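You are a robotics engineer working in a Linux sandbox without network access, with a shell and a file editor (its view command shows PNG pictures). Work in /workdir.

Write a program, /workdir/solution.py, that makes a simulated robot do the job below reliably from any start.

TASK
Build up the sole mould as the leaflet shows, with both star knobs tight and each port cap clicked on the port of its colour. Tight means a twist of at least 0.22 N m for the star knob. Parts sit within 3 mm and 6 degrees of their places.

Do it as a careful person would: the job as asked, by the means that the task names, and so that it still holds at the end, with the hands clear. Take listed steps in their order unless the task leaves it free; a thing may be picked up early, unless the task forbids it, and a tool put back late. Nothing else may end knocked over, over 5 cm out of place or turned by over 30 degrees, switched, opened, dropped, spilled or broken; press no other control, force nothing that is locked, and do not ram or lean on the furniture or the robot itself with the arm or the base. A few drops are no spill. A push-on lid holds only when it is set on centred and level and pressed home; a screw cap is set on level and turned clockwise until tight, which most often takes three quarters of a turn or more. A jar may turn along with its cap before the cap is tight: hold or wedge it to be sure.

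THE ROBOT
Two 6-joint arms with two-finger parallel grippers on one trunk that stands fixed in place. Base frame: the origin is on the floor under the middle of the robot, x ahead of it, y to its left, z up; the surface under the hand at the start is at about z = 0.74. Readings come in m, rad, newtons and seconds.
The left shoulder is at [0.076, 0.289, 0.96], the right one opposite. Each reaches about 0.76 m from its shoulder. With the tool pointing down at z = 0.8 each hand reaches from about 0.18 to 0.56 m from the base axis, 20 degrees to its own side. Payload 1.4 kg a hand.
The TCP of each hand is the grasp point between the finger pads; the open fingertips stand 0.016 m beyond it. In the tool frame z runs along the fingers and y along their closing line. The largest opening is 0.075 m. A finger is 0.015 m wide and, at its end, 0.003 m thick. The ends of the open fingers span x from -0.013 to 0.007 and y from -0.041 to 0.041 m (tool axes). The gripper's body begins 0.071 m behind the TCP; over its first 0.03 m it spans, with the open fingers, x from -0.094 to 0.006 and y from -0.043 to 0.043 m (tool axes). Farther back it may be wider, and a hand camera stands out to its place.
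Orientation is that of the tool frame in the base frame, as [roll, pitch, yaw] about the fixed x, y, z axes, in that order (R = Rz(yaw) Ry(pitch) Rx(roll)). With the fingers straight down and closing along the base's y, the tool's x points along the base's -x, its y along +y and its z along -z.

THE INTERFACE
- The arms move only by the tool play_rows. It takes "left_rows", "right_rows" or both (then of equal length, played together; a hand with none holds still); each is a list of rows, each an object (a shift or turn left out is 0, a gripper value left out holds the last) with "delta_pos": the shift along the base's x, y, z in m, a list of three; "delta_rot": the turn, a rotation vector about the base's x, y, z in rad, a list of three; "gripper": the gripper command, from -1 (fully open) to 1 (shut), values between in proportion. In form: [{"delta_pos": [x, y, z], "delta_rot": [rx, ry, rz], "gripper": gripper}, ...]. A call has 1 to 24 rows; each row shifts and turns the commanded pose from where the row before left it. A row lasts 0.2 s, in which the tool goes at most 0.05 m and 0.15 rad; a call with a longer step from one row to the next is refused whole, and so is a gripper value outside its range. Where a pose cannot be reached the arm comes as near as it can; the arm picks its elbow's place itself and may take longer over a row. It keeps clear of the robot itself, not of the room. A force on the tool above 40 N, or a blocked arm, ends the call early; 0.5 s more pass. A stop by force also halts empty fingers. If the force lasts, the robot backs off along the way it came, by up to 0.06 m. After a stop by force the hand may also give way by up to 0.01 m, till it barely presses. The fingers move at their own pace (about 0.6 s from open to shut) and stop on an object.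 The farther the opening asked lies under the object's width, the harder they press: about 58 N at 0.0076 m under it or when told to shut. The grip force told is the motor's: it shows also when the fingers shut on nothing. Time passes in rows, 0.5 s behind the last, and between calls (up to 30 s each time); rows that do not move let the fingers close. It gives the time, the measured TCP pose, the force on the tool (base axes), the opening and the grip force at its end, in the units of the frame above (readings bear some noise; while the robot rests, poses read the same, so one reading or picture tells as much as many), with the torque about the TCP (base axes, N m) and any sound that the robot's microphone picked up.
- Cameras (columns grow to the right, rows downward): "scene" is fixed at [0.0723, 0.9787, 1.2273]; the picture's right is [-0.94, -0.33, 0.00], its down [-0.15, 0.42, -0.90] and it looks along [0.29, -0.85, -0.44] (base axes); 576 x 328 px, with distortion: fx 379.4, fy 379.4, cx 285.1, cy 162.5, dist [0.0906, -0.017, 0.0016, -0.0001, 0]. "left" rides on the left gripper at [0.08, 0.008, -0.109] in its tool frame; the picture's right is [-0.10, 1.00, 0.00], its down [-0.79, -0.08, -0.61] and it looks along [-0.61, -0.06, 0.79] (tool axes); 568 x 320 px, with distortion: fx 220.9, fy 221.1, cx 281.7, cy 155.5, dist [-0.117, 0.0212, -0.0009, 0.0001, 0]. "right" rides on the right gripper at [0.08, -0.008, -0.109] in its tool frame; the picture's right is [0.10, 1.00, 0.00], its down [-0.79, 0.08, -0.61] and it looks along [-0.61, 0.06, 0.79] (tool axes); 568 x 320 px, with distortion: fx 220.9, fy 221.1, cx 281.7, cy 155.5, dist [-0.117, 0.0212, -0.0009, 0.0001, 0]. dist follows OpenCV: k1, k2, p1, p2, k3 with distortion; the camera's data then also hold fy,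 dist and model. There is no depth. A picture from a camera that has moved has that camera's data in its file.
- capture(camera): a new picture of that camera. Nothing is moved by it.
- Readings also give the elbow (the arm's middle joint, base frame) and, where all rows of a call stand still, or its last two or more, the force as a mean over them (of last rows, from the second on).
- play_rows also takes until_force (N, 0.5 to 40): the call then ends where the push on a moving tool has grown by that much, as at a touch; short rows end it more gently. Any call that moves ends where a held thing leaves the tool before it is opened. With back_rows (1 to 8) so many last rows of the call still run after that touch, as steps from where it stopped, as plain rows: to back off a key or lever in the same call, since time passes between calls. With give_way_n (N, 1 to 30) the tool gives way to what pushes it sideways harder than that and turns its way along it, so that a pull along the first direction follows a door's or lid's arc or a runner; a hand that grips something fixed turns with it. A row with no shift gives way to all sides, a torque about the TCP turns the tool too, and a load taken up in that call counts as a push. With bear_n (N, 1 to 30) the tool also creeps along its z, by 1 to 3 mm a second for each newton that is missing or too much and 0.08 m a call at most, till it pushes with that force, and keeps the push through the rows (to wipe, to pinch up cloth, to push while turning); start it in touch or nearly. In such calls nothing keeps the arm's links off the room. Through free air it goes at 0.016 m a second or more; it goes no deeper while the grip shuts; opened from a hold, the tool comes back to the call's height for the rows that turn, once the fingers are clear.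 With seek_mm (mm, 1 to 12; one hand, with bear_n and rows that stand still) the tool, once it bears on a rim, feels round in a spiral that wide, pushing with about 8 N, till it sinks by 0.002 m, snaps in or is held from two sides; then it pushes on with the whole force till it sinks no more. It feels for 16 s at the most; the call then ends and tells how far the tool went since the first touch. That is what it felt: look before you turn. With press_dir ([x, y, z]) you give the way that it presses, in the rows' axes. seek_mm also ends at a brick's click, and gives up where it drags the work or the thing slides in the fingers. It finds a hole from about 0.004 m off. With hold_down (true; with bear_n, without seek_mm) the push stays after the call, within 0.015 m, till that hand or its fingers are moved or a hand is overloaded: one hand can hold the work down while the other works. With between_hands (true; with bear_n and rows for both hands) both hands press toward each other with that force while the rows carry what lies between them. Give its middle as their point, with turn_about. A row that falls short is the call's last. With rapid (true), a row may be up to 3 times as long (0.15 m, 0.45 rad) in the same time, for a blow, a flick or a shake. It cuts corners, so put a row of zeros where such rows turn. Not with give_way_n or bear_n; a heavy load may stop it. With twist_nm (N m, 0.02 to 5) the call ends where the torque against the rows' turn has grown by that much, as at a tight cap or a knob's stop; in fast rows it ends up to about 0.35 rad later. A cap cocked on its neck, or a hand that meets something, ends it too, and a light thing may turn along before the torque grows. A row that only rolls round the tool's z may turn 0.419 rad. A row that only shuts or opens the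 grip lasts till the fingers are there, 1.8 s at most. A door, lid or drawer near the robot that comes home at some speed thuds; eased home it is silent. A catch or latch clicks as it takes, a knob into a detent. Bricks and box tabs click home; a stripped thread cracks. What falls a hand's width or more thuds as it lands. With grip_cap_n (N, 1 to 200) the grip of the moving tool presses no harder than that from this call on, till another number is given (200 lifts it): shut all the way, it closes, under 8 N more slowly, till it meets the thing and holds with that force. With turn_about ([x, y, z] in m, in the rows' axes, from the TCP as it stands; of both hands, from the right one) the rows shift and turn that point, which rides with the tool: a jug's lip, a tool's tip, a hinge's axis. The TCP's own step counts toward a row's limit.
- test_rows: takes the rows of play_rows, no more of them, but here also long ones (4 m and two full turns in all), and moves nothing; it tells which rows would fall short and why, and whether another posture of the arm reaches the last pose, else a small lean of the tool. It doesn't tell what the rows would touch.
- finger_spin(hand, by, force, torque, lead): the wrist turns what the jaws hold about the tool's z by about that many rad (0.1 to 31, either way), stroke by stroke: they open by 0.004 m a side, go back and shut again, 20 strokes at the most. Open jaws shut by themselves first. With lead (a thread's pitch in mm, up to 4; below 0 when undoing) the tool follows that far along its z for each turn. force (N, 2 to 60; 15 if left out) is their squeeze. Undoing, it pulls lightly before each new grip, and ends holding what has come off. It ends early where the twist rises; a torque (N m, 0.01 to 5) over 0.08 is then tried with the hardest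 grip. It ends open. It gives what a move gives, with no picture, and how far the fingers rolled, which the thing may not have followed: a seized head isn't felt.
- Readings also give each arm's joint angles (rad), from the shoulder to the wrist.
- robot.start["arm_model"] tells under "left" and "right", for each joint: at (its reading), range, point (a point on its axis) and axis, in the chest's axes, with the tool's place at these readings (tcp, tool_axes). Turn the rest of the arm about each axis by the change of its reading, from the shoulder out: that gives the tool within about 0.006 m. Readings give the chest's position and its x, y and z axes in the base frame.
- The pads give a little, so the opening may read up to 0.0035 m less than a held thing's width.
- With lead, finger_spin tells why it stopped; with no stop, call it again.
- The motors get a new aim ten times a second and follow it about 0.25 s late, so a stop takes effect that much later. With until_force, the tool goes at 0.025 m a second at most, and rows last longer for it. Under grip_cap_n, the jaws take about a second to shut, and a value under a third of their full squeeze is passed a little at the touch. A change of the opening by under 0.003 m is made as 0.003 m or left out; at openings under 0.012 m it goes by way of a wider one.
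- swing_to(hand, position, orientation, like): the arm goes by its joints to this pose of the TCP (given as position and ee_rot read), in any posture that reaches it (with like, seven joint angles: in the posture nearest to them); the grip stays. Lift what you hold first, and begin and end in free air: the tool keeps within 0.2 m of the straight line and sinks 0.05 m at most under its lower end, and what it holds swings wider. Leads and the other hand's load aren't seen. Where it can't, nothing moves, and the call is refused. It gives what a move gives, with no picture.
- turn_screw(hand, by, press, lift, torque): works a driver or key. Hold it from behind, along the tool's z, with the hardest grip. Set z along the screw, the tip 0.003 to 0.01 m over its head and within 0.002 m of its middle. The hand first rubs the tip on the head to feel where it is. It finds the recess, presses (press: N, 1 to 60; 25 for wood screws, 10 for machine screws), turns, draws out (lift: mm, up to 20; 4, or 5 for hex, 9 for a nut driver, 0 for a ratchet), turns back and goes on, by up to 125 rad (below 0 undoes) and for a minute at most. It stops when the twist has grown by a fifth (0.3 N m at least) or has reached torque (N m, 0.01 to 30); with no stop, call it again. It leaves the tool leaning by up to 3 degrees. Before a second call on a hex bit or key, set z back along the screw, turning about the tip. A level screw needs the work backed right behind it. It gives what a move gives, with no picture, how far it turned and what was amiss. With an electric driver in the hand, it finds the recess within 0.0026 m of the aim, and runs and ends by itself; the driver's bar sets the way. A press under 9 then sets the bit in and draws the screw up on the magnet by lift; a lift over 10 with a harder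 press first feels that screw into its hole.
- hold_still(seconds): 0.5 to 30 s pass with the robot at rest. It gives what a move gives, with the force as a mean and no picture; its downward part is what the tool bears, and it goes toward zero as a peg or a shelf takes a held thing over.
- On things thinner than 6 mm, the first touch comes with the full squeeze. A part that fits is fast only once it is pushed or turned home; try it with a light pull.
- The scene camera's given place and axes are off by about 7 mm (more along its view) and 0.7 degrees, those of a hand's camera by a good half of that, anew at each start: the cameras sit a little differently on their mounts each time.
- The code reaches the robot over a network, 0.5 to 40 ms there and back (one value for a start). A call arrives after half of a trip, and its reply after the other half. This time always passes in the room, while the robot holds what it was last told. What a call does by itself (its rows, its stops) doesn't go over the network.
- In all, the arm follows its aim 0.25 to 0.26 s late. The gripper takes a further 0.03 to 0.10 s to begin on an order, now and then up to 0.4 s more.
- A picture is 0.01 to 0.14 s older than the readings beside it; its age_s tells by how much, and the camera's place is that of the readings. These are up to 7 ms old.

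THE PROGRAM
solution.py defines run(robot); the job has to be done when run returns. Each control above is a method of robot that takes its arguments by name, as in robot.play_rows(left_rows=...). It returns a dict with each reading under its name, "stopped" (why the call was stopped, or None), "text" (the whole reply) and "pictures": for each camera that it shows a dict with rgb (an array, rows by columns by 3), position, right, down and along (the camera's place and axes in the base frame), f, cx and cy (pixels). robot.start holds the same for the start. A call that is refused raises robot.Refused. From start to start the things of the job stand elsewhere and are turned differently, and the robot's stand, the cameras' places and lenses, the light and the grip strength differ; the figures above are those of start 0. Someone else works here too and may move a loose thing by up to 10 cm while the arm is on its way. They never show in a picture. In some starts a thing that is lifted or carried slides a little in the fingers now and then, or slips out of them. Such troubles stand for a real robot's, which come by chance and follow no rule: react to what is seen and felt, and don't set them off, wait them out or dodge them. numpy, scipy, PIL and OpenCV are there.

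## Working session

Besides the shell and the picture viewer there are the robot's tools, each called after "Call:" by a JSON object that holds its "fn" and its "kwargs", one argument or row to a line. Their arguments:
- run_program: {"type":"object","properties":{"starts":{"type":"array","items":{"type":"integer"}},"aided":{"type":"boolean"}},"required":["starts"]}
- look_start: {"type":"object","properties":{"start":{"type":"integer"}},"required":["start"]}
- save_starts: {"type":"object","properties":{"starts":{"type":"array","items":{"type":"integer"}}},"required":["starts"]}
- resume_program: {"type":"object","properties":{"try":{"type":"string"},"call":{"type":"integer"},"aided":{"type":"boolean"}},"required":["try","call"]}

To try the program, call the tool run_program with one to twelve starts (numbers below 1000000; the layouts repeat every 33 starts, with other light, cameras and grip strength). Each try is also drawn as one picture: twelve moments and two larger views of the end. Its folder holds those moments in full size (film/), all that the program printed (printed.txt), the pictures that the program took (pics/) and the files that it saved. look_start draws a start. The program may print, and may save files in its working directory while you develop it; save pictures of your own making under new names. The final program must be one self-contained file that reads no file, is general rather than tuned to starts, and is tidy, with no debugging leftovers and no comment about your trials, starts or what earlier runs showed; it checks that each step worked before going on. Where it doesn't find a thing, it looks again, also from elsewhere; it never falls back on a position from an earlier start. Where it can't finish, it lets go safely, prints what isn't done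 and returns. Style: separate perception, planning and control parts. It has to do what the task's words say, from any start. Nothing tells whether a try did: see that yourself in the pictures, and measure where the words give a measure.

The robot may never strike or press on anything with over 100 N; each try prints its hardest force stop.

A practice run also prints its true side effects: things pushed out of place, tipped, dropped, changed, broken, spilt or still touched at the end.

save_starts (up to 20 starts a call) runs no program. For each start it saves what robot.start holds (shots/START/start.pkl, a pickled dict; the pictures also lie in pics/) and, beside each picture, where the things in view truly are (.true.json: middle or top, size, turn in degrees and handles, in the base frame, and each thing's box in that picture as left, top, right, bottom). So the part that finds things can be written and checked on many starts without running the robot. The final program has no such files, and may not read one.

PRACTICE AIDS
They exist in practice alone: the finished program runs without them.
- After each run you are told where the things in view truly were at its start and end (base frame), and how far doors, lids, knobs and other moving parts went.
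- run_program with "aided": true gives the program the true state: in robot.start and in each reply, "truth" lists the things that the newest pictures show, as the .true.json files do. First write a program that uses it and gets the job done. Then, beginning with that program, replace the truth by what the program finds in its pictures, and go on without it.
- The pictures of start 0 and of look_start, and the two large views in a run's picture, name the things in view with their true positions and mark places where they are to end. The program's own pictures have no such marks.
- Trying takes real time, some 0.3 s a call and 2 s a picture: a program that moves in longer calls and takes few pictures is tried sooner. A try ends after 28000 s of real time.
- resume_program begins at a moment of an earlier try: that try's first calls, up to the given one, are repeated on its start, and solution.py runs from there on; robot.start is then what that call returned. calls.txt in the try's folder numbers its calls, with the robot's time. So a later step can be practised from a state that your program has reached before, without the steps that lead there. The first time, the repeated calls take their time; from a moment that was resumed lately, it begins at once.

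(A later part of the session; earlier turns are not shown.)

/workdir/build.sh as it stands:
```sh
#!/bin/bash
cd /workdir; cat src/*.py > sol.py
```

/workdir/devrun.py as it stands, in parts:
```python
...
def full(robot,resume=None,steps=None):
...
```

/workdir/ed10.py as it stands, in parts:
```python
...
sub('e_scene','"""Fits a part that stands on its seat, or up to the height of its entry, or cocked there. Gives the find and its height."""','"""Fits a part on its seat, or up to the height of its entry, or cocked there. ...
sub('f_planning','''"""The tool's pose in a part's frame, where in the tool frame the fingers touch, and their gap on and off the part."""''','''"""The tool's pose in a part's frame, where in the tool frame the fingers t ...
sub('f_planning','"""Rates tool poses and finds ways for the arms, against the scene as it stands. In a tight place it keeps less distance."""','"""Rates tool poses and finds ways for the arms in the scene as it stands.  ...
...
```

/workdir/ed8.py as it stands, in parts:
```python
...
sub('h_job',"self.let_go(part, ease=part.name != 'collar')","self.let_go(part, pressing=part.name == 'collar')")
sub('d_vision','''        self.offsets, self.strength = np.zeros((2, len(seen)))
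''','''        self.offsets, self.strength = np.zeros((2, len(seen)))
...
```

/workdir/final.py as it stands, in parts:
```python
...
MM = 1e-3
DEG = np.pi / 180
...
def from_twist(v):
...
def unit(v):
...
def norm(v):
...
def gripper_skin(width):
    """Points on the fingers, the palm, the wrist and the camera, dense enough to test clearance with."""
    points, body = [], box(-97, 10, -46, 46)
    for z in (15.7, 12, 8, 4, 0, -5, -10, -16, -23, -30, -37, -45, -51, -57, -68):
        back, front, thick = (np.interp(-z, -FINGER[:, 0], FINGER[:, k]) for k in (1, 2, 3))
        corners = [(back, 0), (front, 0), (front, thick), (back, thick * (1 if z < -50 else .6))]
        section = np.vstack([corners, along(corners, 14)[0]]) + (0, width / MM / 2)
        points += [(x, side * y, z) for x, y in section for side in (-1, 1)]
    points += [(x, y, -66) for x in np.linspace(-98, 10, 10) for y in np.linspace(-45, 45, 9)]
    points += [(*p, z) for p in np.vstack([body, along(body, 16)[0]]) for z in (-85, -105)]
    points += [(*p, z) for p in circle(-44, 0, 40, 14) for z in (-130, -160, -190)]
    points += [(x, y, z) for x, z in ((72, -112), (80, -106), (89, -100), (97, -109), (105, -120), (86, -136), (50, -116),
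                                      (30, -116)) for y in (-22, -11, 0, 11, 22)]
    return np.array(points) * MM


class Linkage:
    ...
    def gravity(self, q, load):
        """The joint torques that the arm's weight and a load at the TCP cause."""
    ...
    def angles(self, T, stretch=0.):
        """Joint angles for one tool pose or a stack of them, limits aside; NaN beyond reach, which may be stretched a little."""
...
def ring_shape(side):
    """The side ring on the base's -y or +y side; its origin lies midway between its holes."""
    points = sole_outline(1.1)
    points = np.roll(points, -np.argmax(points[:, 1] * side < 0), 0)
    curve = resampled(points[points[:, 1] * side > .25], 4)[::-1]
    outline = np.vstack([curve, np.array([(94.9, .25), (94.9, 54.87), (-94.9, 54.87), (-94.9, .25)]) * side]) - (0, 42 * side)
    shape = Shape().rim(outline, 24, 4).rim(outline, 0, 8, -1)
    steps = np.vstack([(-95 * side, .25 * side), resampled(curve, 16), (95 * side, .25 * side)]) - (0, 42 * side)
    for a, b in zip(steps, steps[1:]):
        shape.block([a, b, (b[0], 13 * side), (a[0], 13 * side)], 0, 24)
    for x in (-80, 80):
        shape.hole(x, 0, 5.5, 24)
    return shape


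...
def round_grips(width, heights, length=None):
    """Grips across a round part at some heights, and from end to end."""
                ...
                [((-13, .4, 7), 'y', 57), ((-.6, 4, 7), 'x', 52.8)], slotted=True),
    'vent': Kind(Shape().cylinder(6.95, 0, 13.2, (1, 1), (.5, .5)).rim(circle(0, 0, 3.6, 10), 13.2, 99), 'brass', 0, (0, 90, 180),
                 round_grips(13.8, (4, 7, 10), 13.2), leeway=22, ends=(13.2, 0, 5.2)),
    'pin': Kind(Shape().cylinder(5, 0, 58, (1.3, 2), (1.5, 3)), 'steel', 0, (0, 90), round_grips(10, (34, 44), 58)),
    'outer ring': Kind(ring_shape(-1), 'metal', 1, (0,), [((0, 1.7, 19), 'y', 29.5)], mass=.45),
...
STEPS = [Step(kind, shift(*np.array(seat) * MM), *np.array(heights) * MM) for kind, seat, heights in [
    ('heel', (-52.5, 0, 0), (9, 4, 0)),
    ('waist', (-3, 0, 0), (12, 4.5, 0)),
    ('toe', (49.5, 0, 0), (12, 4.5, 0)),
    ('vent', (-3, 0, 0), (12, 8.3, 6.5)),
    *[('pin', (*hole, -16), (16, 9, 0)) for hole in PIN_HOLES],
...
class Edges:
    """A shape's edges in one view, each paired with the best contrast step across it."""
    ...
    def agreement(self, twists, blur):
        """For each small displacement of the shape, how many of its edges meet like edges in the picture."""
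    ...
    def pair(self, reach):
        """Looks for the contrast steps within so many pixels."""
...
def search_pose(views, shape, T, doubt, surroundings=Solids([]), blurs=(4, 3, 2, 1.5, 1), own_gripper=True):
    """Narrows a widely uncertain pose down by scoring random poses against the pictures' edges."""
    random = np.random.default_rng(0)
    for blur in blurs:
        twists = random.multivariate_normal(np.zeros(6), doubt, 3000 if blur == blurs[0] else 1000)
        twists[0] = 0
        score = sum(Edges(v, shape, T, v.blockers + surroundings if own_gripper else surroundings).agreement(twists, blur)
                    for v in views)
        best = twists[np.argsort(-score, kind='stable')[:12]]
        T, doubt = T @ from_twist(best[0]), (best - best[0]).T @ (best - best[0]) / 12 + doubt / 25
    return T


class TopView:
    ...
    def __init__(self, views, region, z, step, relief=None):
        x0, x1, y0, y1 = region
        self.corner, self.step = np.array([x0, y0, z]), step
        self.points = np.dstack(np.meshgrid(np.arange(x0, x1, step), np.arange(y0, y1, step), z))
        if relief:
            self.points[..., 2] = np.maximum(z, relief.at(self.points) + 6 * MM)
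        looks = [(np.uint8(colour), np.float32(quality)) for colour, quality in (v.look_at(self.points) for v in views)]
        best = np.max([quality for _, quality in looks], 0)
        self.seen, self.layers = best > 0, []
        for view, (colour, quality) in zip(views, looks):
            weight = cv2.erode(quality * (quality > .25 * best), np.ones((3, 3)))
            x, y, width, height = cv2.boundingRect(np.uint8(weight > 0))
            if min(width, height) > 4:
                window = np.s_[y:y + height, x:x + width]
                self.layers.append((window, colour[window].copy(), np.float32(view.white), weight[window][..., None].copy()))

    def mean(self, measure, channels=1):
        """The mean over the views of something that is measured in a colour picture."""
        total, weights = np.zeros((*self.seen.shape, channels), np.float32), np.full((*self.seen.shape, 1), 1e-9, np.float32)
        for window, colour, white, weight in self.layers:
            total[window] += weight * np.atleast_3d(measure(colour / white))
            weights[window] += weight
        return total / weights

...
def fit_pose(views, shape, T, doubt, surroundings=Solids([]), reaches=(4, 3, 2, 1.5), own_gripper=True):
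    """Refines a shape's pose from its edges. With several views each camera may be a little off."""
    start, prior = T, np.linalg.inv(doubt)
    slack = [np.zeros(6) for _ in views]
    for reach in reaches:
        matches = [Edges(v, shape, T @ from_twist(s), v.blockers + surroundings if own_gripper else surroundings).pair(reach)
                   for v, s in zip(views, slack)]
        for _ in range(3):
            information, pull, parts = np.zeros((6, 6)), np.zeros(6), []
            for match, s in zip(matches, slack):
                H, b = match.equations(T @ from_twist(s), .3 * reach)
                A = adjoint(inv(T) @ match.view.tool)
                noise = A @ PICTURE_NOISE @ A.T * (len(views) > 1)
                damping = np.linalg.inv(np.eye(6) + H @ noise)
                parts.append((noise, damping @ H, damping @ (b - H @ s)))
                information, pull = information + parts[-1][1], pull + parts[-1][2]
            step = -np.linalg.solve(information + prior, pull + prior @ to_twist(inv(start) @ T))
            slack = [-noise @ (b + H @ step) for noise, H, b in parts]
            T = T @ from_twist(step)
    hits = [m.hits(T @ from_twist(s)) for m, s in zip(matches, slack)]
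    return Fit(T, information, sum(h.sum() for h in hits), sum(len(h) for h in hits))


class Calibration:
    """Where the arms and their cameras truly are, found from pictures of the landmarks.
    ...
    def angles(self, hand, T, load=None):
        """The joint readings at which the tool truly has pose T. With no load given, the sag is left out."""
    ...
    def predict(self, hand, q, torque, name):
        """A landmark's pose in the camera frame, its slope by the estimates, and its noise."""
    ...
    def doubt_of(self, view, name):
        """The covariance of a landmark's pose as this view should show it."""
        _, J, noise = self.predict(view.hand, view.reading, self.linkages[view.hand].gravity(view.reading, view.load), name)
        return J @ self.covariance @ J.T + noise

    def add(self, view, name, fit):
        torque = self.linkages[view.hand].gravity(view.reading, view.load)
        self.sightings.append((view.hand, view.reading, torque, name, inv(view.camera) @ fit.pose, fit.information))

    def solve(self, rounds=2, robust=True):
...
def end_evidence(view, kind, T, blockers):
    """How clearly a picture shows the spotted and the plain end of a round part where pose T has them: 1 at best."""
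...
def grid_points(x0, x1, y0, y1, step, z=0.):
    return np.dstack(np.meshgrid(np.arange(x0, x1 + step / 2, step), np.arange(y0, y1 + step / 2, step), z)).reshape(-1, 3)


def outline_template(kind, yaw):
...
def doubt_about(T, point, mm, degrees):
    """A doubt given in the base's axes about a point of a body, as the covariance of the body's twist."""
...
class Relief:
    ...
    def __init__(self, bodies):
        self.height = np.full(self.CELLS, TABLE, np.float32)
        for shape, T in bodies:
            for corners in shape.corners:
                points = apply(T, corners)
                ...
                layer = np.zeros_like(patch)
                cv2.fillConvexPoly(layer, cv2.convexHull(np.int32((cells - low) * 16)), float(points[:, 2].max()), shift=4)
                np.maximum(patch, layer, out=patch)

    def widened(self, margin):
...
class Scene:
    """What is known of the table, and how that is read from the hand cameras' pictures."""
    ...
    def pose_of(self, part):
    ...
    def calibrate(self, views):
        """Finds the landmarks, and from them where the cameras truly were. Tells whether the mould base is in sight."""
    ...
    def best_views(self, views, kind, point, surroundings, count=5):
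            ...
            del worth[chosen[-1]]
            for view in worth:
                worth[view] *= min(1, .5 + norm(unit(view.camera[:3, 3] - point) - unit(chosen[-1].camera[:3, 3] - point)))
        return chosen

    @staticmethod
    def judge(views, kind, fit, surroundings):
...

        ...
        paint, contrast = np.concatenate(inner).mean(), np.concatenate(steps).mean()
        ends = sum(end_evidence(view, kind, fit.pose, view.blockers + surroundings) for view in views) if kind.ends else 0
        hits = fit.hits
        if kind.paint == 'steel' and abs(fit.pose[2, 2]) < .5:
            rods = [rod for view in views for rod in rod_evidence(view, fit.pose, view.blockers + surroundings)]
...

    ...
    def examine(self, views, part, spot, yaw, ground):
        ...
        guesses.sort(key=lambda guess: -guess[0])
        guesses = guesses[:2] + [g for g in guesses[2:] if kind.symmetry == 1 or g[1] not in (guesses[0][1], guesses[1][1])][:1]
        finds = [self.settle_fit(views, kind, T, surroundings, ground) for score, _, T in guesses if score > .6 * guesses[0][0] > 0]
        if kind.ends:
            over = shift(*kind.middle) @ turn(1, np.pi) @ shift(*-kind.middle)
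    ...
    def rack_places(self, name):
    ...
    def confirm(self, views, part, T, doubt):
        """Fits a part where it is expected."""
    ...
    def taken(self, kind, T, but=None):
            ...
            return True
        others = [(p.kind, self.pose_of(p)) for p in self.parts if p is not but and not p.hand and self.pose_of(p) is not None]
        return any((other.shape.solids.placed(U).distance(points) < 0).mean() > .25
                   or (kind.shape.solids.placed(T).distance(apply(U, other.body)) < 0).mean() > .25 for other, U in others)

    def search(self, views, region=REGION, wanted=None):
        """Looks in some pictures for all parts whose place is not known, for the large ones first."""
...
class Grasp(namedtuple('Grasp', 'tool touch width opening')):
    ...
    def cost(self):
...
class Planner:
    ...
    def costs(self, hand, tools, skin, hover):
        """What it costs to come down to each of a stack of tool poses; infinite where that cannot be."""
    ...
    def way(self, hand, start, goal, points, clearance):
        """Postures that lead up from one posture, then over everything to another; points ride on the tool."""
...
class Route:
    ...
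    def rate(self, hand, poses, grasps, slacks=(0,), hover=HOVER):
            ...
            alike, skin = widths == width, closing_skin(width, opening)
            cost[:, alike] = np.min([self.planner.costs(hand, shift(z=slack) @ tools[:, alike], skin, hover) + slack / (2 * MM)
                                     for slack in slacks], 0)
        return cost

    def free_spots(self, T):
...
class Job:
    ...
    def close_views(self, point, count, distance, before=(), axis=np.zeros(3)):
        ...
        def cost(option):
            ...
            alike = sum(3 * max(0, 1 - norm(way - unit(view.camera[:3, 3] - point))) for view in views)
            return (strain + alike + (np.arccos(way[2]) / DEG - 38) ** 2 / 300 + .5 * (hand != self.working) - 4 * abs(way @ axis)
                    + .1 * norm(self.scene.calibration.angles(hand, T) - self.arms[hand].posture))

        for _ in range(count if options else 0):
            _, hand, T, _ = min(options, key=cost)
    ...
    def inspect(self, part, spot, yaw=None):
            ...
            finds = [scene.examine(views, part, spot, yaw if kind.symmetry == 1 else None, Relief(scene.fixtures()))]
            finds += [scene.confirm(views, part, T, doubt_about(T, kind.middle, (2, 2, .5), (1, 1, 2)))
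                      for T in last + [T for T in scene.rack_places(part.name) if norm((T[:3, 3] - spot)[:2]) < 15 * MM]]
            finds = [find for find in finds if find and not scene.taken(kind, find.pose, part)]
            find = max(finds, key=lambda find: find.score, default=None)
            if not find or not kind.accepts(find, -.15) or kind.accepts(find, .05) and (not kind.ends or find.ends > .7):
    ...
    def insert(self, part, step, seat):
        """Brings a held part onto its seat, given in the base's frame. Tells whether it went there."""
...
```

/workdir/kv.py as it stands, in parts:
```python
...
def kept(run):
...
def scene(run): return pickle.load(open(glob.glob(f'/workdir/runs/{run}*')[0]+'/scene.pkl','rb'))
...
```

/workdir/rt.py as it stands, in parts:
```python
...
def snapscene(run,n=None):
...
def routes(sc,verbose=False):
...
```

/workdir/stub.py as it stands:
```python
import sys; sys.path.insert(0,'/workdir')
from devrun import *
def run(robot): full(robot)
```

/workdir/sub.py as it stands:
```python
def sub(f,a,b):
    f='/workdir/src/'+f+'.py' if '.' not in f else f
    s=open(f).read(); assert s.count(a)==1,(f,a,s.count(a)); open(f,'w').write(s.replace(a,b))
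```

```bash
cd /workdir && cat > ed11.py <<'E'
from sub import sub
sub('b_robot',"""    points += [(x, y, z)
               for x, z in ((72, -112), (80, -106), (89, -100), (97, -109), (105, -120), (86, -136), (50, -116),
                                      (30, -116)) for y in (-22, -11, 0, 11, 22)]
""","""    camera = (72, -112), (80, -106), (89, -100), (97, -109), (105, -120), (86, -136), (50, -116), (30, -116)
    points += [(x, y, z) for x, z in camera for y in (-22, -11, 0, 11, 22)]
""")
sub('c_mould',"""    outline = np.vstack([curve, np.array([(94.9, .25), (94.9, 54.87), (-94.9, 54.87),
                                          (-94.9, .25)]) * side]) - (0, 42 * side)
""","""    back = np.array([(94.9, .25), (94.9, 54.87), (-94.9, 54.87), (-94.9, .25)]) * side
    outline = np.vstack([curve, back]) - (0, 42 * side)
""")
sub('c_mould',"""13.2, 99), 'brass', 0,
                 (0, 90, 180),
                 round_grips(13.8""","""13.2, 99), 'brass', 0,
                 (0, 90, 180), round_grips(13.8""")
sub('c_mould',"""'brass', 0,
                  (0, 50, 90, 180),
                  round_grips(24""","""'brass', 0,
                  (0, 50, 90, 180), round_grips(24""")
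sub('d_vision',"""        score = sum(Edges(v, shape, T,
                          v.blockers + surroundings if own_gripper else surroundings).agreement(twists, blur)
                    for v in views)
""","""        score = sum(Edges(v, shape, T, hiding).agreement(twists, blur) for v, hiding in zip(views, blockers))
""")
sub('d_vision',"""    random = np.random.default_rng(0)
    for blur in blurs:
""","""    random = np.random.default_rng(0)
    blockers = [v.blockers + surroundings if own_gripper else surroundings for v in views]
    for blur in blurs:
""")
sub('d_vision',"""                self.layers.append((window, colour[window].copy(), np.float32(view.white),
                                    weight[window][..., None].copy()))
""","""                colour, weight = colour[window].copy(), weight[window][..., None].copy()
                self.layers.append((window, colour, np.float32(view.white), weight))
""")
sub('d_vision',"""        total, weights = np.zeros((*self.seen.shape, channels), np.float32), np.full((*self.seen.shape, 1), 1e-9,
                                                                                     np.float32)
""","""        total = np.zeros((*self.seen.shape, channels), np.float32)
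        weights = np.full((*self.seen.shape, 1), 1e-9, np.float32)
""")
sub('d_vision',"""    slack = [np.zeros(6) for _ in views]
    for reach in reaches:
        matches = [Edges(v, shape, T @ from_twist(s),
                         v.blockers + surroundings if own_gripper else surroundings).pair(reach)
                   for v, s in zip(views, slack)]
""","""    slack = [np.zeros(6) for _ in views]
    blockers = [v.blockers + surroundings if own_gripper else surroundings for v in views]
    for reach in reaches:
        matches = [Edges(v, shape, T @ from_twist(s), hiding).pair(reach) for v, s, hiding in zip(views, slack, blockers)]
""".replace("hiding).pair(reach) for v, s, hiding","b).pair(reach) for v, s, b"))
sub('d_vision',"""        _, J, noise = self.predict(view.hand, view.reading, self.linkages[view.hand].gravity(view.reading, view.load),
                                   name)
""","""        torque = self.linkages[view.hand].gravity(view.reading, view.load)
        _, J, noise = self.predict(view.hand, view.reading, torque, name)
""")
sub('e_scene',"""    return np.dstack(np.meshgrid(np.arange(x0, x1 + step / 2, step), np.arange(y0, y1 + step / 2, step),
                                 z)).reshape(-1, 3)
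""","""    xs, ys = np.arange(x0, x1 + step / 2, step), np.arange(y0, y1 + step / 2, step)
    return np.dstack(np.meshgrid(xs, ys, z)).reshape(-1, 3)
""")
sub('e_scene',"""                cv2.fillConvexPoly(layer, cv2.convexHull(np.int32((cells - low) * 16)), float(points[:, 2].max()),
                                   shift=4)
""","""                outline = cv2.convexHull(np.int32((cells - low) * 16))
                cv2.fillConvexPoly(layer, outline, float(points[:, 2].max()), shift=4)
""")
sub('e_scene',"""            for view in worth:
                worth[view] *= min(1, .5 + norm(unit(view.camera[:3, 3] - point)
                                                - unit(chosen[-1].camera[:3, 3] - point)))
""","""            side = unit(chosen[-1].camera[:3, 3] - point)
            for view in worth:
                worth[view] *= min(1, .5 + norm(unit(view.camera[:3, 3] - point) - side))
""")
sub('e_scene',"""        ends = sum(end_evidence(view, kind, fit.pose, view.blockers + surroundings)
                   for view in views) if kind.ends else 0
""","""        ends = sum(end_evidence(view, kind, fit.pose, view.blockers + surroundings) for view in views if kind.ends)
""")
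sub('e_scene',"""        guesses = guesses[:2] + [g for g in guesses[2:]
                                 if kind.symmetry == 1 or g[1] not in (guesses[0][1], guesses[1][1])][:1]
""","""        pitches = [pitch for _, pitch, _ in guesses[:2]]
        guesses = guesses[:2] + [g for g in guesses[2:] if kind.symmetry == 1 or g[1] not in pitches][:1]
""")
sub('e_scene',"""        others = [(p.kind, self.pose_of(p))
                  for p in self.parts if p is not but and not p.hand and self.pose_of(p) is not None]
""","""        others = [(p.kind, self.pose_of(p)) for p in self.parts
                  if p is not but and not p.hand and self.pose_of(p) is not None]
""")
sub('f_planning',"""            cost[:, alike] = np.min([self.planner.costs(hand, shift(z=slack) @ tools[:, alike], skin, hover)
                                     + slack / (2 * MM)
                                     for slack in slacks], 0)
""","""            cost[:, alike] = np.min([self.planner.costs(hand, shift(z=slack) @ tools[:, alike], skin, hover)
                                     + slack / (2 * MM) for slack in slacks], 0)
""")
sub('h_job',"""            return (strain + alike + (np.arccos(way[2]) / DEG - 38) ** 2 / 300 + .5 * (hand != self.working)
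                    - 4 * abs(way @ axis)
                    + .1 * norm(self.scene.calibration.angles(hand, T) - self.arms[hand].posture))
""","""            journey = .5 * (hand != self.working)
            journey += .1 * norm(self.scene.calibration.angles(hand, T) - self.arms[hand].posture)
            return strain + alike + journey + (np.arccos(way[2]) / DEG - 38) ** 2 / 300 - 4 * abs(way @ axis)
""")
sub('h_job',"""            finds += [scene.confirm(views, part, T, doubt_about(T, kind.middle, (2, 2, .5), (1, 1, 2)))
                      for T in last
                      + [T for T in scene.rack_places(part.name) if norm((T[:3, 3] - spot)[:2]) < 15 * MM]]
""","""            racked = [T for T in scene.rack_places(part.name) if norm((T[:3, 3] - spot)[:2]) < 15 * MM]
            finds += [scene.confirm(views, part, T, doubt_about(T, kind.middle, (2, 2, .5), (1, 1, 2)))
                      for T in last + racked]
""")
E
python ed11.py && ./build.sh && python release.py && sed -n 1,45p final.py && python - <<'E'
import sys; sys.path.insert(0,'/workdir')
from rt import *
import time
run='054_start125'
for n,tag,name,V,T in kept(run):
    if tag=='survey':
        sc=snapscene(run)
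        old=[p.spot for p in sc.parts]
        cal=sc.calibration
        s2=Scene(Calibration(cal.linkages,cal.mounts),[s.kind for s in STEPS]) if hasattr(cal,'mounts') else None
        t=time.time(); print(s2.calibrate(V)); s2.search(V); print(time.time()-t)
        print([None if p.spot is None else round(min(norm(p.spot-o) for o in old)*1e3,1) for p in s2.parts])
        print(routes(s2))
        break
E
```

```text
unused def run
2706 lines; >120: 0 >130: 0 max 120
"""Builds up the sole mould with two arms and their hand cameras.

The file has five parts: geometry, models (robot and mould), perception, planning and control,
followed by the job itself. Lengths are metres unless multiplied by MM; poses are 4x4 matrices.
"""
import contextlib
import copy
import functools
import itertools
from collections import defaultdict, namedtuple

import cv2
import numpy as np
from scipy.interpolate import CubicSpline
from scipy.spatial import ConvexHull
from scipy.spatial.transform import Rotation

MM = 1e-3
DEG = np.pi / 180
HANDS = ('left', 'right')
TABLE = 0.74


class Trouble(Exception):
    """A step did not work out."""


# ======================================================================================
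# Geometry
# ======================================================================================

def pose(rotation=np.eye(3), position=(0, 0, 0)):
    T = np.eye(4)
    T[:3, :3], T[:3, 3] = rotation, position
    return T


def shift(x=0., y=0., z=0.):
    return pose(position=(x, y, z))


def turn(axis, angle):
    """Rotation about the x (0), y (1) or z (2) axis."""
    T, i, j = np.eye(4), (axis + 1) % 3, (axis + 2) % 3
    T[i, i] = T[j, j] = np.cos(angle)
True
33.97567868232727
[np.float64(0.0), np.float64(0.0), np.float64(0.0), np.float64(0.0), np.float64(0.0), np.float64(0.0), np.float64(0.0), np.float64(0.0), np.float64(0.0), np.float64(0.0), np.float64(0.0), np.float64(0.0), np.float64(0.0), np.float64(0.0), np.float64(0.0), np.float64(0.0), np.float64(0.0), np.float64(0.0)]
['regrasps 9 unseen []', 'sprue [ 649. -131.  752.] lean 180 11s | r 12.8 d11 t53 -> [355. -69.] t-30 | l 5.7 d13 t52 -> SEAT t-38', 'knob [484.  55. 757.] lean 90 7s | l 10.0 d3 t-7 -> [361.   6.] t-7 | l 6.8 d3 t38 -> [346.  -2.] t-40 | l 0.7 d3 t15 -> SEAT t15', 'blue cap [ 460. -130.  757.] lean 90 2s | r 8.0 d11 t-30 -> [346.   0.] t42 | l 1.3 d11 t7 -> SEAT t7']
```

```bash
cd /workdir && cp -r src src_old10 && cp stub.py solution.py && df -h /workdir | tail -1
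```

```text
/dev/vda        252G   21G   61G  26% /
```

Call:
{"fn": "run_program", "kwargs": {
  "starts": [101,102,103,104,105,106,107,108,109,110,111,112]
}}

```text
start 101: the program ran to its end; ended at 1865 s after 1460 calls; force stops 0; side effects: none; picture: runs/057_start101/film.png
truly, at the start (base frame, m): mould base middle [0.373, 0.157, 0.775], turned -28.0 degrees; outer side ring middle [0.284, 0.444, 0.76], turned -80.0 degrees; inner side ring middle [0.366, 0.458, 0.76], turned -80.0 degrees; core plate middle [0.471, 0.476, 0.774], turned -80.0 degrees; heel insert middle [0.241, -0.047, 0.752], turned -32.0 degrees; waist insert middle [0.312, -0.15, 0.754], turned -90.0 degrees; toe insert middle [0.274, -0.252, 0.754], turned 85.0 degrees; vent plug middle [0.385, -0.045, 0.755], turned -90.0 degrees; guide pin middle [0.515, -0.05, 0.777], turned -90.0 degrees; guide pin middle [0.515, -0.092, 0.777], turned -90.0 degrees; guide pin middle [0.515, -0.134, 0.777], turned -90.0 degrees; guide pin middle [0.515, -0.176, 0.777], turned -90.0 degrees; sprue bush middle [0.569, -0.191, 0.751], turned -50.0 degrees; clamp collar middle [0.368, -0.09, 0.752], turned 11.0 degrees; clamp collar middle [0.349, -0.212, 0.752], turned -27.0 degrees; star knob middle [0.428, -0.047, 0.76], turned -67.0 degrees
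truly, at the end (base frame, m): mould base middle [0.373, 0.157, 0.775], turned -28.0 degrees; outer side ring middle [0.36, 0.132, 0.774], turned -28.0 degrees; inner side ring middle [0.386, 0.182, 0.774], turned -28.0 degrees; core plate middle [0.373, 0.157, 0.8], turned -28.0 degrees; guide pin middle [0.424, 0.083, 0.775], turned -84.0 degrees; sprue bush middle [0.417, 0.134, 0.797], turned -17.0 degrees; clamp collar middle [0.273, 0.209, 0.798], turned -93.0 degrees; clamp collar middle [0.474, 0.105, 0.798], turned 40.0 degrees; star knob middle [0.273, 0.21, 0.814], turned 26.0 degrees; star knob middle [0.473, 0.105, 0.814], turned -48.0 degrees; red port cap middle [0.243, 0.163, 0.774], turned -61.0 degrees; blue port cap middle [0.452, 0.053, 0.774], turned 125.0 degrees; mould plate board middle [0.392, 0.462, 0.75], turned -80.0 degrees; mould parts board middle [0.401, -0.149, 0.751], turned -90.0 degrees
left 0

start 102: the program ran to its end; ended at 1925 s after 1488 calls; force stops 0; side effects: none; picture: runs/057_start102/film.png
truly, at the start (base frame, m): mould base middle [0.466, 0.255, 0.775], turned -90.0 degrees; outer side ring middle [0.333, 0.589, 0.76], turned -95.0 degrees; inner side ring middle [0.416, 0.582, 0.76], turned -95.0 degrees; core plate middle [0.522, 0.572, 0.774], turned -95.0 degrees; heel insert middle [0.335, 0.042, 0.754], turned 147.0 degrees; waist insert middle [0.319, -0.052, 0.754], turned -126.0 degrees; toe insert middle [0.387, -0.154, 0.754], turned -161.0 degrees; vent plug middle [0.414, 0.092, 0.747], turned -46.0 degrees; guide pin middle [0.565, 0.05, 0.777], turned -90.0 degrees; guide pin middle [0.565, 0.008, 0.777], turned -90.0 degrees; guide pin middle [0.565, -0.034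, 0.777], turned -90.0 degrees; guide pin middle [0.565, -0.076, 0.777], turned -90.0 degrees; sprue bush middle [0.618, -0.084, 0.751], turned 16.0 degrees; clamp collar middle [0.435, 0.002, 0.752], turned -90.0 degrees; clamp collar middle [0.435, -0.054, 0.752], turned -90.0 degrees; star knob middle [0.498, 0.04, 0.76], turned -90.0 degrees
truly, at the end (base frame, m): mould base middle [0.466, 0.255, 0.775], turned -90.0 degrees; outer side ring middle [0.438, 0.255, 0.774], turned -90.0 degrees; inner side ring middle [0.493, 0.255, 0.774], turned -90.0 degrees; core plate middle [0.465, 0.255, 0.8], turned -90.0 degrees; guide pin middle [0.423, 0.335, 0.775], turned 101.0 degrees; guide pin middle [0.424, 0.175, 0.775], turned -56.0 degrees; guide pin middle [0.508, 0.175, 0.775], turned -123.0 degrees; sprue bush middle [0.466, 0.205, 0.797], turned -24.0 degrees; clamp collar middle [0.466, 0.367, 0.798], turned 137.0 degrees; clamp collar middle [0.466, 0.142, 0.798], turned -21.0 degrees; star knob middle [0.466, 0.368, 0.814], turned 177.0 degrees; star knob middle [0.466, 0.142, 0.814], turned 31.0 degrees; red port cap middle [0.41, 0.373, 0.774], turned 26.0 degrees; blue port cap middle [0.41, 0.137, 0.774], turned 63.0 degrees; mould plate board middle [0.443, 0.579, 0.75], turned -95.0 degrees
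left 0

start 103: the program ran to its end; ended at 1682 s after 1312 calls; force stops 0; side effects: none; picture: runs/057_start103/film.png
truly, at the start (base frame, m): mould base middle [0.346, 0.306, 0.775], turned -92.0 degrees; outer side ring middle [0.2, 0.642, 0.76], turned 83.0 degrees; inner side ring middle [0.324, 0.605, 0.76], turned -90.0 degrees; core plate middle [0.43, 0.605, 0.774], turned -90.0 degrees; heel insert middle [0.207, 0.122, 0.754], turned 131.0 degrees; waist insert middle [0.241, 0.005, 0.754], turned 169.0 degrees; toe insert middle [0.223, -0.09, 0.754], turned 24.0 degrees; vent plug middle [0.384, 0.144, 0.747], turned 21.0 degrees; guide pin middle [0.465, 0.1, 0.777], turned -90.0 degrees; guide pin middle [0.465, 0.058, 0.777], turned -90.0 degrees; guide pin middle [0.465, 0.016, 0.777], turned -90.0 degrees; guide pin middle [0.465, -0.026, 0.777], turned -90.0 degrees; sprue bush middle [0.339, -0.004, 0.759], turned 177.0 degrees; clamp collar middle [0.319, 0.042, 0.752], turned 52.0 degrees; clamp collar middle [0.312, -0.008, 0.752], turned 172.0 degrees; star knob middle [0.398, 0.09, 0.76], turned -90.0 degrees
truly, at the end (base frame, m): mould base middle [0.346, 0.306, 0.775], turned -92.0 degrees; outer side ring middle [0.319, 0.307, 0.774], turned -92.0 degrees; inner side ring middle [0.374, 0.305, 0.774], turned -93.0 degrees; core plate middle [0.346, 0.306, 0.8], turned -92.0 degrees; guide pin middle [0.301, 0.228, 0.775], turned -171.0 degrees; guide pin middle [0.385, 0.225, 0.775], turned 99.0 degrees; sprue bush middle [0.344, 0.257, 0.797], turned 101.0 degrees; clamp collar middle [0.352, 0.419, 0.798], turned -9.0 degrees; clamp collar middle [0.342, 0.193, 0.798], turned 172.0 degrees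; star knob middle [0.342, 0.193, 0.814], turned 28.0 degrees; star knob middle [0.351, 0.419, 0.814], turned 27.0 degrees; red port cap middle [0.296, 0.427, 0.774], turned -92.0 degrees; blue port cap middle [0.285, 0.191, 0.774], turned 121.0 degrees; mould plate board middle [0.35, 0.605, 0.75], turned -90.0 degrees
left 0

start 104: the program ran to its end; ended at 2176 s after 1682 calls; force stops 0; side effects: none; picture: runs/057_start104/film.png
truly, at the start (base frame, m): mould base middle [0.484, 0.154, 0.775], turned -87.0 degrees; outer side ring middle [0.342, 0.449, 0.76], turned -84.0 degrees; inner side ring middle [0.425, 0.458, 0.76], turned -84.0 degrees; core plate middle [0.53, 0.468, 0.774], turned -84.0 degrees; heel insert middle [0.51, -0.26, 0.754], turned -19.0 degrees; waist insert middle [0.362, -0.15, 0.754], turned -90.0 degrees; toe insert middle [0.32, -0.245, 0.754], turned -129.0 degrees; vent plug middle [0.445, -0.111, 0.755], turned -51.0 degrees; guide pin middle [0.565, -0.05, 0.777], turned -90.0 degrees; guide pin middle [0.565, -0.092, 0.777], turned -90.0 degrees; guide pin middle [0.565, -0.134, 0.777], turned -90.0 degrees; guide pin middle [0.565, -0.176, 0.777], turned -90.0 degrees; sprue bush middle [0.447, -0.207, 0.759], turned 113.0 degrees; clamp collar middle [0.482, -0.011, 0.748], turned -84.0 degrees; clamp collar middle [0.624, -0.222, 0.744], turned -3.0 degrees; star knob middle [0.498, -0.06, 0.76], turned -90.0 degrees
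truly, at the end (base frame, m): mould base middle [0.484, 0.154, 0.775], turned -87.0 degrees; outer side ring middle [0.456, 0.152, 0.774], turned -87.0 degrees; inner side ring middle [0.512, 0.155, 0.774], turned -88.0 degrees; core plate middle [0.485, 0.154, 0.8], turned -87.0 degrees; guide pin middle [0.523, 0.235, 0.775], turned -121.0 degrees; guide pin middle [0.439, 0.231, 0.775], turned -144.0 degrees; guide pin middle [0.53, 0.076, 0.775], turned -30.0 degrees; guide pin middle [0.446, 0.072, 0.775], turned -31.0 degrees; sprue bush middle [0.487, 0.104, 0.797], turned 50.0 degrees; clamp collar middle [0.479, 0.267, 0.798], turned 24.0 degrees; clamp collar middle [0.489, 0.04, 0.798], turned 3.0 degrees; star knob middle [0.479, 0.267, 0.814], turned 39.0 degrees; star knob middle [0.489, 0.041, 0.814], turned -43.0 degrees; red port cap middle [0.423, 0.269, 0.774], turned -9.0 degrees; blue port cap middle [0.434, 0.033, 0.774], turned -55.0 degrees; mould plate board middle [0.451, 0.46, 0.75], turned -84.0 degrees
left 0

start 105: the program ran to its end; ended at 2503 s after 2096 calls; force stops 0; side effects: none; picture: runs/057_start105/film.png
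truly, at the start (base frame, m): mould base middle [0.521, 0.215, 0.775], turned -152.0 degrees; outer side ring middle [0.387, 0.482, 0.76], turned -74.0 degrees; inner side ring middle [0.481, 0.507, 0.76], turned -87.0 degrees; core plate middle [0.588, 0.513, 0.774], turned -87.0 degrees; heel insert middle [0.352, 0.009, 0.754], turned 67.0 degrees; waist insert middle [0.382, -0.11, 0.754], turned -125.0 degrees; toe insert middle [0.373, -0.2, 0.754], turned 166.0 degrees; vent plug middle [0.471, 0.038, 0.747], turned -40.0 degrees; guide pin middle [0.615, 0.0, 0.777], turned -90.0 degrees; guide pin middle [0.615, -0.042, 0.777], turned -90.0 degrees; guide pin middle [0.615, -0.084, 0.777], turned -90.0 degrees; guide pin middle [0.615, -0.126, 0.777], turned -90.0 degrees; sprue bush middle [0.574, -0.193, 0.76], turned 91.0 degrees; clamp collar middle [0.485, -0.048, 0.752], turned -90.0 degrees; clamp collar middle [0.466, -0.171, 0.752], turned -87.0 degrees; star knob middle [0.528, 0.003, 0.76], turned -125.0 degrees
truly, at the end (base frame, m): mould base middle [0.52, 0.215, 0.775], turned -152.0 degrees; outer side ring middle [0.507, 0.24, 0.774], turned -152.0 degrees; core plate middle [0.52, 0.215, 0.8], turned -152.0 degrees; guide pin middle [0.571, 0.29, 0.775], turned -118.0 degrees; guide pin middle [0.611, 0.216, 0.775], turned -95.0 degrees; guide pin middle [0.43, 0.214, 0.775], turned -29.0 degrees; sprue bush middle [0.476, 0.192, 0.797], turned -126.0 degrees; clamp collar middle [0.621, 0.268, 0.798], turned -23.0 degrees; clamp collar middle [0.421, 0.162, 0.798], turned 51.0 degrees; star knob middle [0.62, 0.268, 0.814], turned -103.0 degrees; star knob middle [0.421, 0.162, 0.814], turned -30.0 degrees; red port cap middle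 [0.754, -0.137, 0.749], turned 21.0 degrees; blue port cap middle [0.519, -0.151, 0.757], turned 173.0 degrees; mould plate board middle [0.508, 0.509, 0.75], turned -87.0 degrees
STOP Lost('the red cap is not to be seen')
left 2

start 106: the program ran to its end; ended at 2268 s after 1885 calls; force stops 0; side effects: none; picture: runs/057_start106/film.png
truly, at the start (base frame, m): mould base middle [0.357, 0.145, 0.775], turned -143.0 degrees; outer side ring middle [0.284, 0.45, 0.76], turned -83.0 degrees; inner side ring middle [0.367, 0.46, 0.76], turned -83.0 degrees; core plate middle [0.473, 0.473, 0.774], turned -83.0 degrees; heel insert middle [0.277, -0.065, 0.754], turned -150.0 degrees; waist insert middle [0.312, -0.15, 0.754], turned -90.0 degrees; toe insert middle [0.312, -0.233, 0.754], turned -90.0 degrees; vent plug middle [0.368, -0.031, 0.755], turned -70.0 degrees; guide pin middle [0.515, -0.05, 0.777], turned -90.0 degrees; guide pin middle [0.515, -0.092, 0.777], turned -90.0 degrees; guide pin middle [0.515, -0.134, 0.777], turned -90.0 degrees; guide pin middle [0.515, -0.176, 0.777], turned -90.0 degrees; sprue bush middle [0.375, -0.172, 0.759], turned 69.0 degrees; clamp collar middle [0.36, -0.085, 0.752], turned -26.0 degrees; clamp collar middle [0.254, -0.256, 0.752], turned -100.0 degrees; star knob middle [0.43, -0.062, 0.76], turned 129.0 degrees
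truly, at the end (base frame, m): mould base middle [0.357, 0.145, 0.775], turned -143.0 degrees; outer side ring middle [0.34, 0.167, 0.774], turned -143.0 degrees; inner side ring middle [0.374, 0.123, 0.774], turned -144.0 degrees; core plate middle [0.357, 0.145, 0.8], turned -144.0 degrees; guide pin middle [0.396, 0.226, 0.775], turned -155.0 degrees; guide pin middle [0.446, 0.159, 0.775], turned 3.0 degrees; guide pin middle [0.268, 0.131, 0.775], turned 115.0 degrees; sprue bush middle [0.317, 0.115, 0.797], turned 179.0 degrees; clamp collar middle [0.448, 0.212, 0.798], turned 27.0 degrees; clamp collar middle [0.267, 0.077, 0.798], turned -151.0 degrees; star knob middle [0.448, 0.212, 0.814], turned -24.0 degrees; star knob middle [0.266, 0.078, 0.814], turned -165.0 degrees; red port cap middle [0.419, 0.26, 0.774], turned -48.0 degrees; blue port cap middle [0.229, 0.12, 0.774], turned 106.0 degrees; mould plate board middle [0.393, 0.463, 0.75], turned -83.0 degrees; mould parts board middle [0.401, -0.151, 0.751], turned -90.0 degrees
left 0

start 107: the program ran to its end; ended at 2021 s after 1574 calls; force stops 0; side effects: none; picture: runs/057_start107/film.png
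truly, at the start (base frame, m): mould base middle [0.448, 0.144, 0.775], turned 13.0 degrees; outer side ring middle [0.333, 0.487, 0.76], turned -87.0 degrees; inner side ring middle [0.416, 0.491, 0.76], turned -87.0 degrees; core plate middle [0.522, 0.495, 0.774], turned -87.0 degrees; heel insert middle [0.303, -0.054, 0.754], turned -85.0 degrees; waist insert middle [0.362, -0.15, 0.754], turned -90.0 degrees; toe insert middle [0.367, -0.254, 0.754], turned 54.0 degrees; vent plug middle [0.417, -0.121, 0.755], turned -93.0 degrees; guide pin middle [0.565, -0.05, 0.777], turned -90.0 degrees; guide pin middle [0.565, -0.092, 0.777], turned -90.0 degrees; guide pin middle [0.565, -0.134, 0.777], turned -90.0 degrees; guide pin middle [0.565, -0.176, 0.777], turned -90.0 degrees; sprue bush middle [0.597, -0.255, 0.759], turned 39.0 degrees; clamp collar middle [0.373, -0.04, 0.752], turned -133.0 degrees; clamp collar middle [0.435, -0.154, 0.752], turned -90.0 degrees; star knob middle [0.498, -0.06, 0.76], turned -90.0 degrees
truly, at the end (base frame, m): mould base middle [0.448, 0.144, 0.775], turned 13.0 degrees; inner side ring middle [0.441, 0.171, 0.774], turned 13.0 degrees; core plate middle [0.448, 0.144, 0.8], turned 13.0 degrees; guide pin middle [0.516, 0.203, 0.775], turned -43.0 degrees; guide pin middle [0.535, 0.121, 0.775], turned 2.0 degrees; sprue bush middle [0.496, 0.156, 0.797], turned 56.0 degrees; clamp collar middle [0.557, 0.17, 0.798], turned 115.0 degrees; star knob middle [0.557, 0.17, 0.814], turned -84.0 degrees; blue port cap middle [0.575, 0.117, 0.774], turned 63.0 degrees; mould plate board middle [0.442, 0.492, 0.75], turned -87.0 degrees; mould parts board middle [0.45, -0.15, 0.751], turned -90.0 degrees
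left 0

start 108: the program ran to its end; ended at 1929 s after 1515 calls; force stops 0; side effects: none; picture: runs/057_start108/film.png
truly, at the start (base frame, m): mould base middle [0.446, 0.311, 0.775], turned 161.0 degrees; outer side ring middle [0.311, 0.662, 0.76], turned 105.0 degrees; inner side ring middle [0.423, 0.605, 0.76], turned -90.0 degrees; core plate middle [0.53, 0.605, 0.774], turned -90.0 degrees; heel insert middle [0.315, 0.093, 0.754], turned 177.0 degrees; waist insert middle [0.334, -0.002, 0.754], turned 58.0 degrees; toe insert middle [0.363, -0.095, 0.754], turned -88.0 degrees; vent plug middle [0.45, 0.137, 0.747], turned -14.0 degrees; guide pin middle [0.56, 0.094, 0.777], turned -88.0 degrees; guide pin middle [0.562, 0.052, 0.777], turned -88.0 degrees; guide pin middle [0.563, 0.01, 0.777], turned -88.0 degrees; guide pin middle [0.564, -0.032, 0.777], turned -88.0 degrees; sprue bush middle [0.439, -0.101, 0.759], turned -9.0 degrees; clamp collar middle [0.375, 0.1, 0.752], turned -104.0 degrees; clamp collar middle [0.429, -0.029, 0.752], turned 153.0 degrees; star knob middle [0.494, 0.082, 0.76], turned -88.0 degrees
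truly, at the end (base frame, m): mould base middle [0.446, 0.311, 0.775], turned 161.0 degrees; outer side ring middle [0.455, 0.337, 0.774], turned 161.0 degrees; inner side ring middle [0.437, 0.285, 0.774], turned 161.0 degrees; core plate middle [0.446, 0.311, 0.8], turned 161.0 degrees; guide pin middle [0.384, 0.377, 0.775], turned 82.0 degrees; guide pin middle [0.536, 0.325, 0.775], turned -75.0 degrees; guide pin middle [0.357, 0.297, 0.775], turned -142.0 degrees; sprue bush middle [0.398, 0.327, 0.797], turned -19.0 degrees; clamp collar middle [0.34, 0.348, 0.798], turned 169.0 degrees; clamp collar middle [0.553, 0.274, 0.798], turned -167.0 degrees; star knob middle [0.339, 0.348, 0.814], turned -150.0 degrees; star knob middle [0.553, 0.275, 0.814], turned 139.0 degrees; red port cap middle [0.576, 0.326, 0.774], turned -127.0 degrees; blue port cap middle [0.353, 0.402, 0.774], turned 82.0 degrees; mould plate board middle [0.45, 0.605, 0.75], turned -90.0 degrees
left 0

start 109: the program ran to its end; ended at 2053 s after 1629 calls; force stops 0; side effects: none; picture: runs/057_start109/film.png
truly, at the start (base frame, m): mould base middle [0.409, 0.149, 0.775], turned -179.0 degrees; outer side ring middle [0.286, 0.505, 0.76], turned -95.0 degrees; inner side ring middle [0.355, 0.49, 0.76], turned 86.0 degrees; core plate middle [0.475, 0.489, 0.774], turned -95.0 degrees; heel insert middle [0.305, -0.059, 0.754], turned -67.0 degrees; waist insert middle [0.312, -0.15, 0.754], turned -90.0 degrees; toe insert middle [0.278, -0.253, 0.754], turned -43.0 degrees; vent plug middle [0.385, -0.045, 0.755], turned -90.0 degrees; guide pin middle [0.515, -0.05, 0.777], turned -90.0 degrees; guide pin middle [0.515, -0.092, 0.777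], turned -90.0 degrees; guide pin middle [0.515, -0.134, 0.777], turned -90.0 degrees; guide pin middle [0.515, -0.176, 0.777], turned -90.0 degrees; sprue bush middle [0.463, -0.21, 0.759], turned 167.0 degrees; clamp collar middle [0.433, -0.004, 0.744], turned -149.0 degrees; clamp collar middle [0.397, -0.147, 0.752], turned -33.0 degrees; star knob middle [0.448, -0.06, 0.76], turned -90.0 degrees
truly, at the end (base frame, m): mould base middle [0.409, 0.149, 0.775], turned -179.0 degrees; outer side ring middle [0.408, 0.177, 0.774], turned -179.0 degrees; inner side ring middle [0.409, 0.122, 0.774], turned -179.0 degrees; core plate middle [0.408, 0.149, 0.8], turned -179.0 degrees; guide pin middle [0.488, 0.193, 0.775], turned -167.0 degrees; guide pin middle [0.328, 0.189, 0.775], turned -55.0 degrees; guide pin middle [0.329, 0.106, 0.775], turned 148.0 degrees; sprue bush middle [0.359, 0.148, 0.797], turned 128.0 degrees; clamp collar middle [0.522, 0.151, 0.798], turned -133.0 degrees; clamp collar middle [0.296, 0.146, 0.798], turned -174.0 degrees; star knob middle [0.522, 0.152, 0.814], turned -130.0 degrees; star knob middle [0.296, 0.146, 0.814], turned -72.0 degrees; red port cap middle [0.525, 0.208, 0.774], turned -163.0 degrees; blue port cap middle [0.289, 0.202, 0.774], turned 131.0 degrees; mould plate board middle [0.395, 0.496, 0.75], turned -95.0 degrees; mould parts board middle [0.4, -0.15, 0.751], turned -90.0 degrees
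left 0

start 110: the program ran to its end; ended at 1909 s after 1491 calls; force stops 0; side effects: none; picture: runs/057_start110/film.png
truly, at the start (base frame, m): mould base middle [0.357, 0.182, 0.775], turned -9.0 degrees; outer side ring middle [0.282, 0.492, 0.76], turned -86.0 degrees; inner side ring middle [0.365, 0.498, 0.76], turned -86.0 degrees; core plate middle [0.471, 0.506, 0.774], turned -86.0 degrees; heel insert middle [0.274, 0.037, 0.752], turned -93.0 degrees; waist insert middle [0.311, -0.086, 0.754], turned 3.0 degrees; toe insert middle [0.326, -0.162, 0.754], turned -4.0 degrees; vent plug middle [0.379, -0.059, 0.755], turned 91.0 degrees; guide pin middle [0.515, 0.0, 0.777], turned -90.0 degrees; guide pin middle [0.515, -0.042, 0.777], turned -90.0 degrees; guide pin middle [0.515, -0.084, 0.777], turned -90.0 degrees; guide pin middle [0.515, -0.126, 0.777], turned -90.0 degrees; sprue bush middle [0.515, -0.185, 0.765], turned -90.0 degrees; clamp collar middle [0.399, 0.051, 0.744], turned -60.0 degrees; clamp collar middle [0.385, -0.104, 0.752], turned -90.0 degrees; star knob middle [0.448, -0.01, 0.76], turned -90.0 degrees
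truly, at the end (base frame, m): mould base middle [0.357, 0.182, 0.775], turned -9.0 degrees; outer side ring middle [0.353, 0.154, 0.774], turned -9.0 degrees; inner side ring middle [0.362, 0.209, 0.774], turned -9.0 degrees; core plate middle [0.356, 0.182, 0.8], turned -9.0 degrees; guide pin middle [0.285, 0.236, 0.775], turned 48.0 degrees; guide pin middle [0.443, 0.211, 0.775], turned -65.0 degrees; guide pin middle [0.429, 0.128, 0.775], turned -132.0 degrees; sprue bush middle [0.406, 0.174, 0.797], turned -176.0 degrees; clamp collar middle [0.246, 0.199, 0.798], turned 7.0 degrees; clamp collar middle [0.469, 0.164, 0.798], turned 130.0 degrees; star knob middle [0.245, 0.199, 0.814], turned 43.0 degrees; star knob middle [0.469, 0.165, 0.814], turned -101.0 degrees; red port cap middle [0.232, 0.145, 0.774], turned -76.0 degrees; blue port cap middle [0.465, 0.108, 0.774], turned 62.0 degrees; mould plate board middle [0.391, 0.5, 0.75], turned -86.0 degrees; mould parts board middle [0.4, -0.099, 0.751], turned -90.0 degrees
left 0

start 111: the program ran to its end; ended at 1962 s after 1506 calls; force stops 0; side effects: none; picture: runs/057_start111/film.png
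truly, at the start (base frame, m): mould base middle [0.461, 0.255, 0.775], turned -158.0 degrees; outer side ring middle [0.343, 0.612, 0.76], turned -100.0 degrees; inner side ring middle [0.425, 0.598, 0.76], turned -100.0 degrees; core plate middle [0.529, 0.579, 0.774], turned -100.0 degrees; heel insert middle [0.334, 0.064, 0.754], turned 150.0 degrees; waist insert middle [0.362, -0.05, 0.754], turned -90.0 degrees; toe insert middle [0.3, -0.127, 0.754], turned -178.0 degrees; vent plug middle [0.414, 0.069, 0.755], turned 145.0 degrees; guide pin middle [0.565, 0.05, 0.777], turned -90.0 degrees; guide pin middle [0.565, 0.008, 0.777], turned -90.0 degrees; guide pin middle [0.565, -0.034, 0.777], turned -90.0 degrees; guide pin middle [0.565, -0.076, 0.777], turned -90.0 degrees; sprue bush middle [0.611, -0.103, 0.752], turned 54.0 degrees; clamp collar middle [0.435, 0.024, 0.752], turned 32.0 degrees; clamp collar middle [0.491, -0.155, 0.752], turned -36.0 degrees; star knob middle [0.498, 0.04, 0.76], turned -90.0 degrees
truly, at the end (base frame, m): mould base middle [0.461, 0.255, 0.775], turned -158.0 degrees; outer side ring middle [0.45, 0.281, 0.774], turned -159.0 degrees; core plate middle [0.461, 0.255, 0.8], turned -159.0 degrees; guide pin middle [0.52, 0.323, 0.775], turned -147.0 degrees; guide pin middle [0.371, 0.265, 0.775], turned -125.0 degrees; guide pin middle [0.55, 0.245, 0.775], turned -125.0 degrees; guide pin middle [0.401, 0.187, 0.775], turned -102.0 degrees; sprue bush middle [0.414, 0.237, 0.797], turned 100.0 degrees; clamp collar middle [0.566, 0.296, 0.798], turned 66.0 degrees; clamp collar middle [0.356, 0.213, 0.798], turned -109.0 degrees; star knob middle [0.566, 0.296, 0.814], turned -38.0 degrees; star knob middle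 [0.356, 0.213, 0.814], turned -108.0 degrees; red port cap middle [0.55, 0.35, 0.774], turned -123.0 degrees; blue port cap middle [0.33, 0.264, 0.774], turned 169.0 degrees; mould plate board middle [0.451, 0.593, 0.75], turned -100.0 degrees
left 0

start 112: the program ran to its end; ended at 2000 s after 1566 calls; force stops 0; side effects: none; picture: runs/057_start112/film.png
truly, at the start (base frame, m): mould base middle [0.384, 0.21, 0.775], turned 179.0 degrees; outer side ring middle [0.285, 0.454, 0.76], turned -84.0 degrees; inner side ring middle [0.368, 0.463, 0.76], turned -84.0 degrees; core plate middle [0.474, 0.474, 0.774], turned -84.0 degrees; heel insert middle [0.258, -0.003, 0.754], turned 93.0 degrees; waist insert middle [0.293, -0.079, 0.754], turned -100.0 degrees; toe insert middle [0.296, -0.2, 0.754], turned 56.0 degrees; vent plug middle [0.426, -0.055, 0.755], turned 149.0 degrees; guide pin middle [0.515, 0.0, 0.777], turned -90.0 degrees; guide pin middle [0.515, -0.042, 0.777], turned -90.0 degrees; guide pin middle [0.515, -0.084, 0.777], turned -90.0 degrees; guide pin middle [0.515, -0.126, 0.777], turned -90.0 degrees; sprue bush middle [0.578, -0.197, 0.751], turned -26.0 degrees; clamp collar middle [0.385, -0.048, 0.752], turned -90.0 degrees; clamp collar middle [0.391, -0.183, 0.752], turned 24.0 degrees; star knob middle [0.448, -0.01, 0.76], turned -90.0 degrees
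truly, at the end (base frame, m): mould base middle [0.384, 0.21, 0.775], turned 179.0 degrees; outer side ring middle [0.385, 0.238, 0.774], turned 179.0 degrees; inner side ring middle [0.384, 0.183, 0.774], turned 179.0 degrees; core plate middle [0.384, 0.211, 0.8], turned 179.0 degrees; guide pin middle [0.305, 0.254, 0.775], turned 100.0 degrees; guide pin middle [0.465, 0.251, 0.775], turned -147.0 degrees; guide pin middle [0.304, 0.17, 0.775], turned -170.0 degrees; sprue bush middle [0.334, 0.212, 0.797], turned 104.0 degrees; clamp collar middle [0.271, 0.212, 0.798], turned 81.0 degrees; star knob middle [0.271, 0.212, 0.814], turned 86.0 degrees; red port cap middle [0.503, 0.264, 0.774], turned 108.0 degrees; blue port cap middle [0.267, 0.268, 0.774], turned -81.0 degrees; mould plate board middle [0.394, 0.466, 0.75], turned -84.0 degrees; mould parts board middle [0.4, -0.1, 0.751], turned -90.0 degrees
left 0
```

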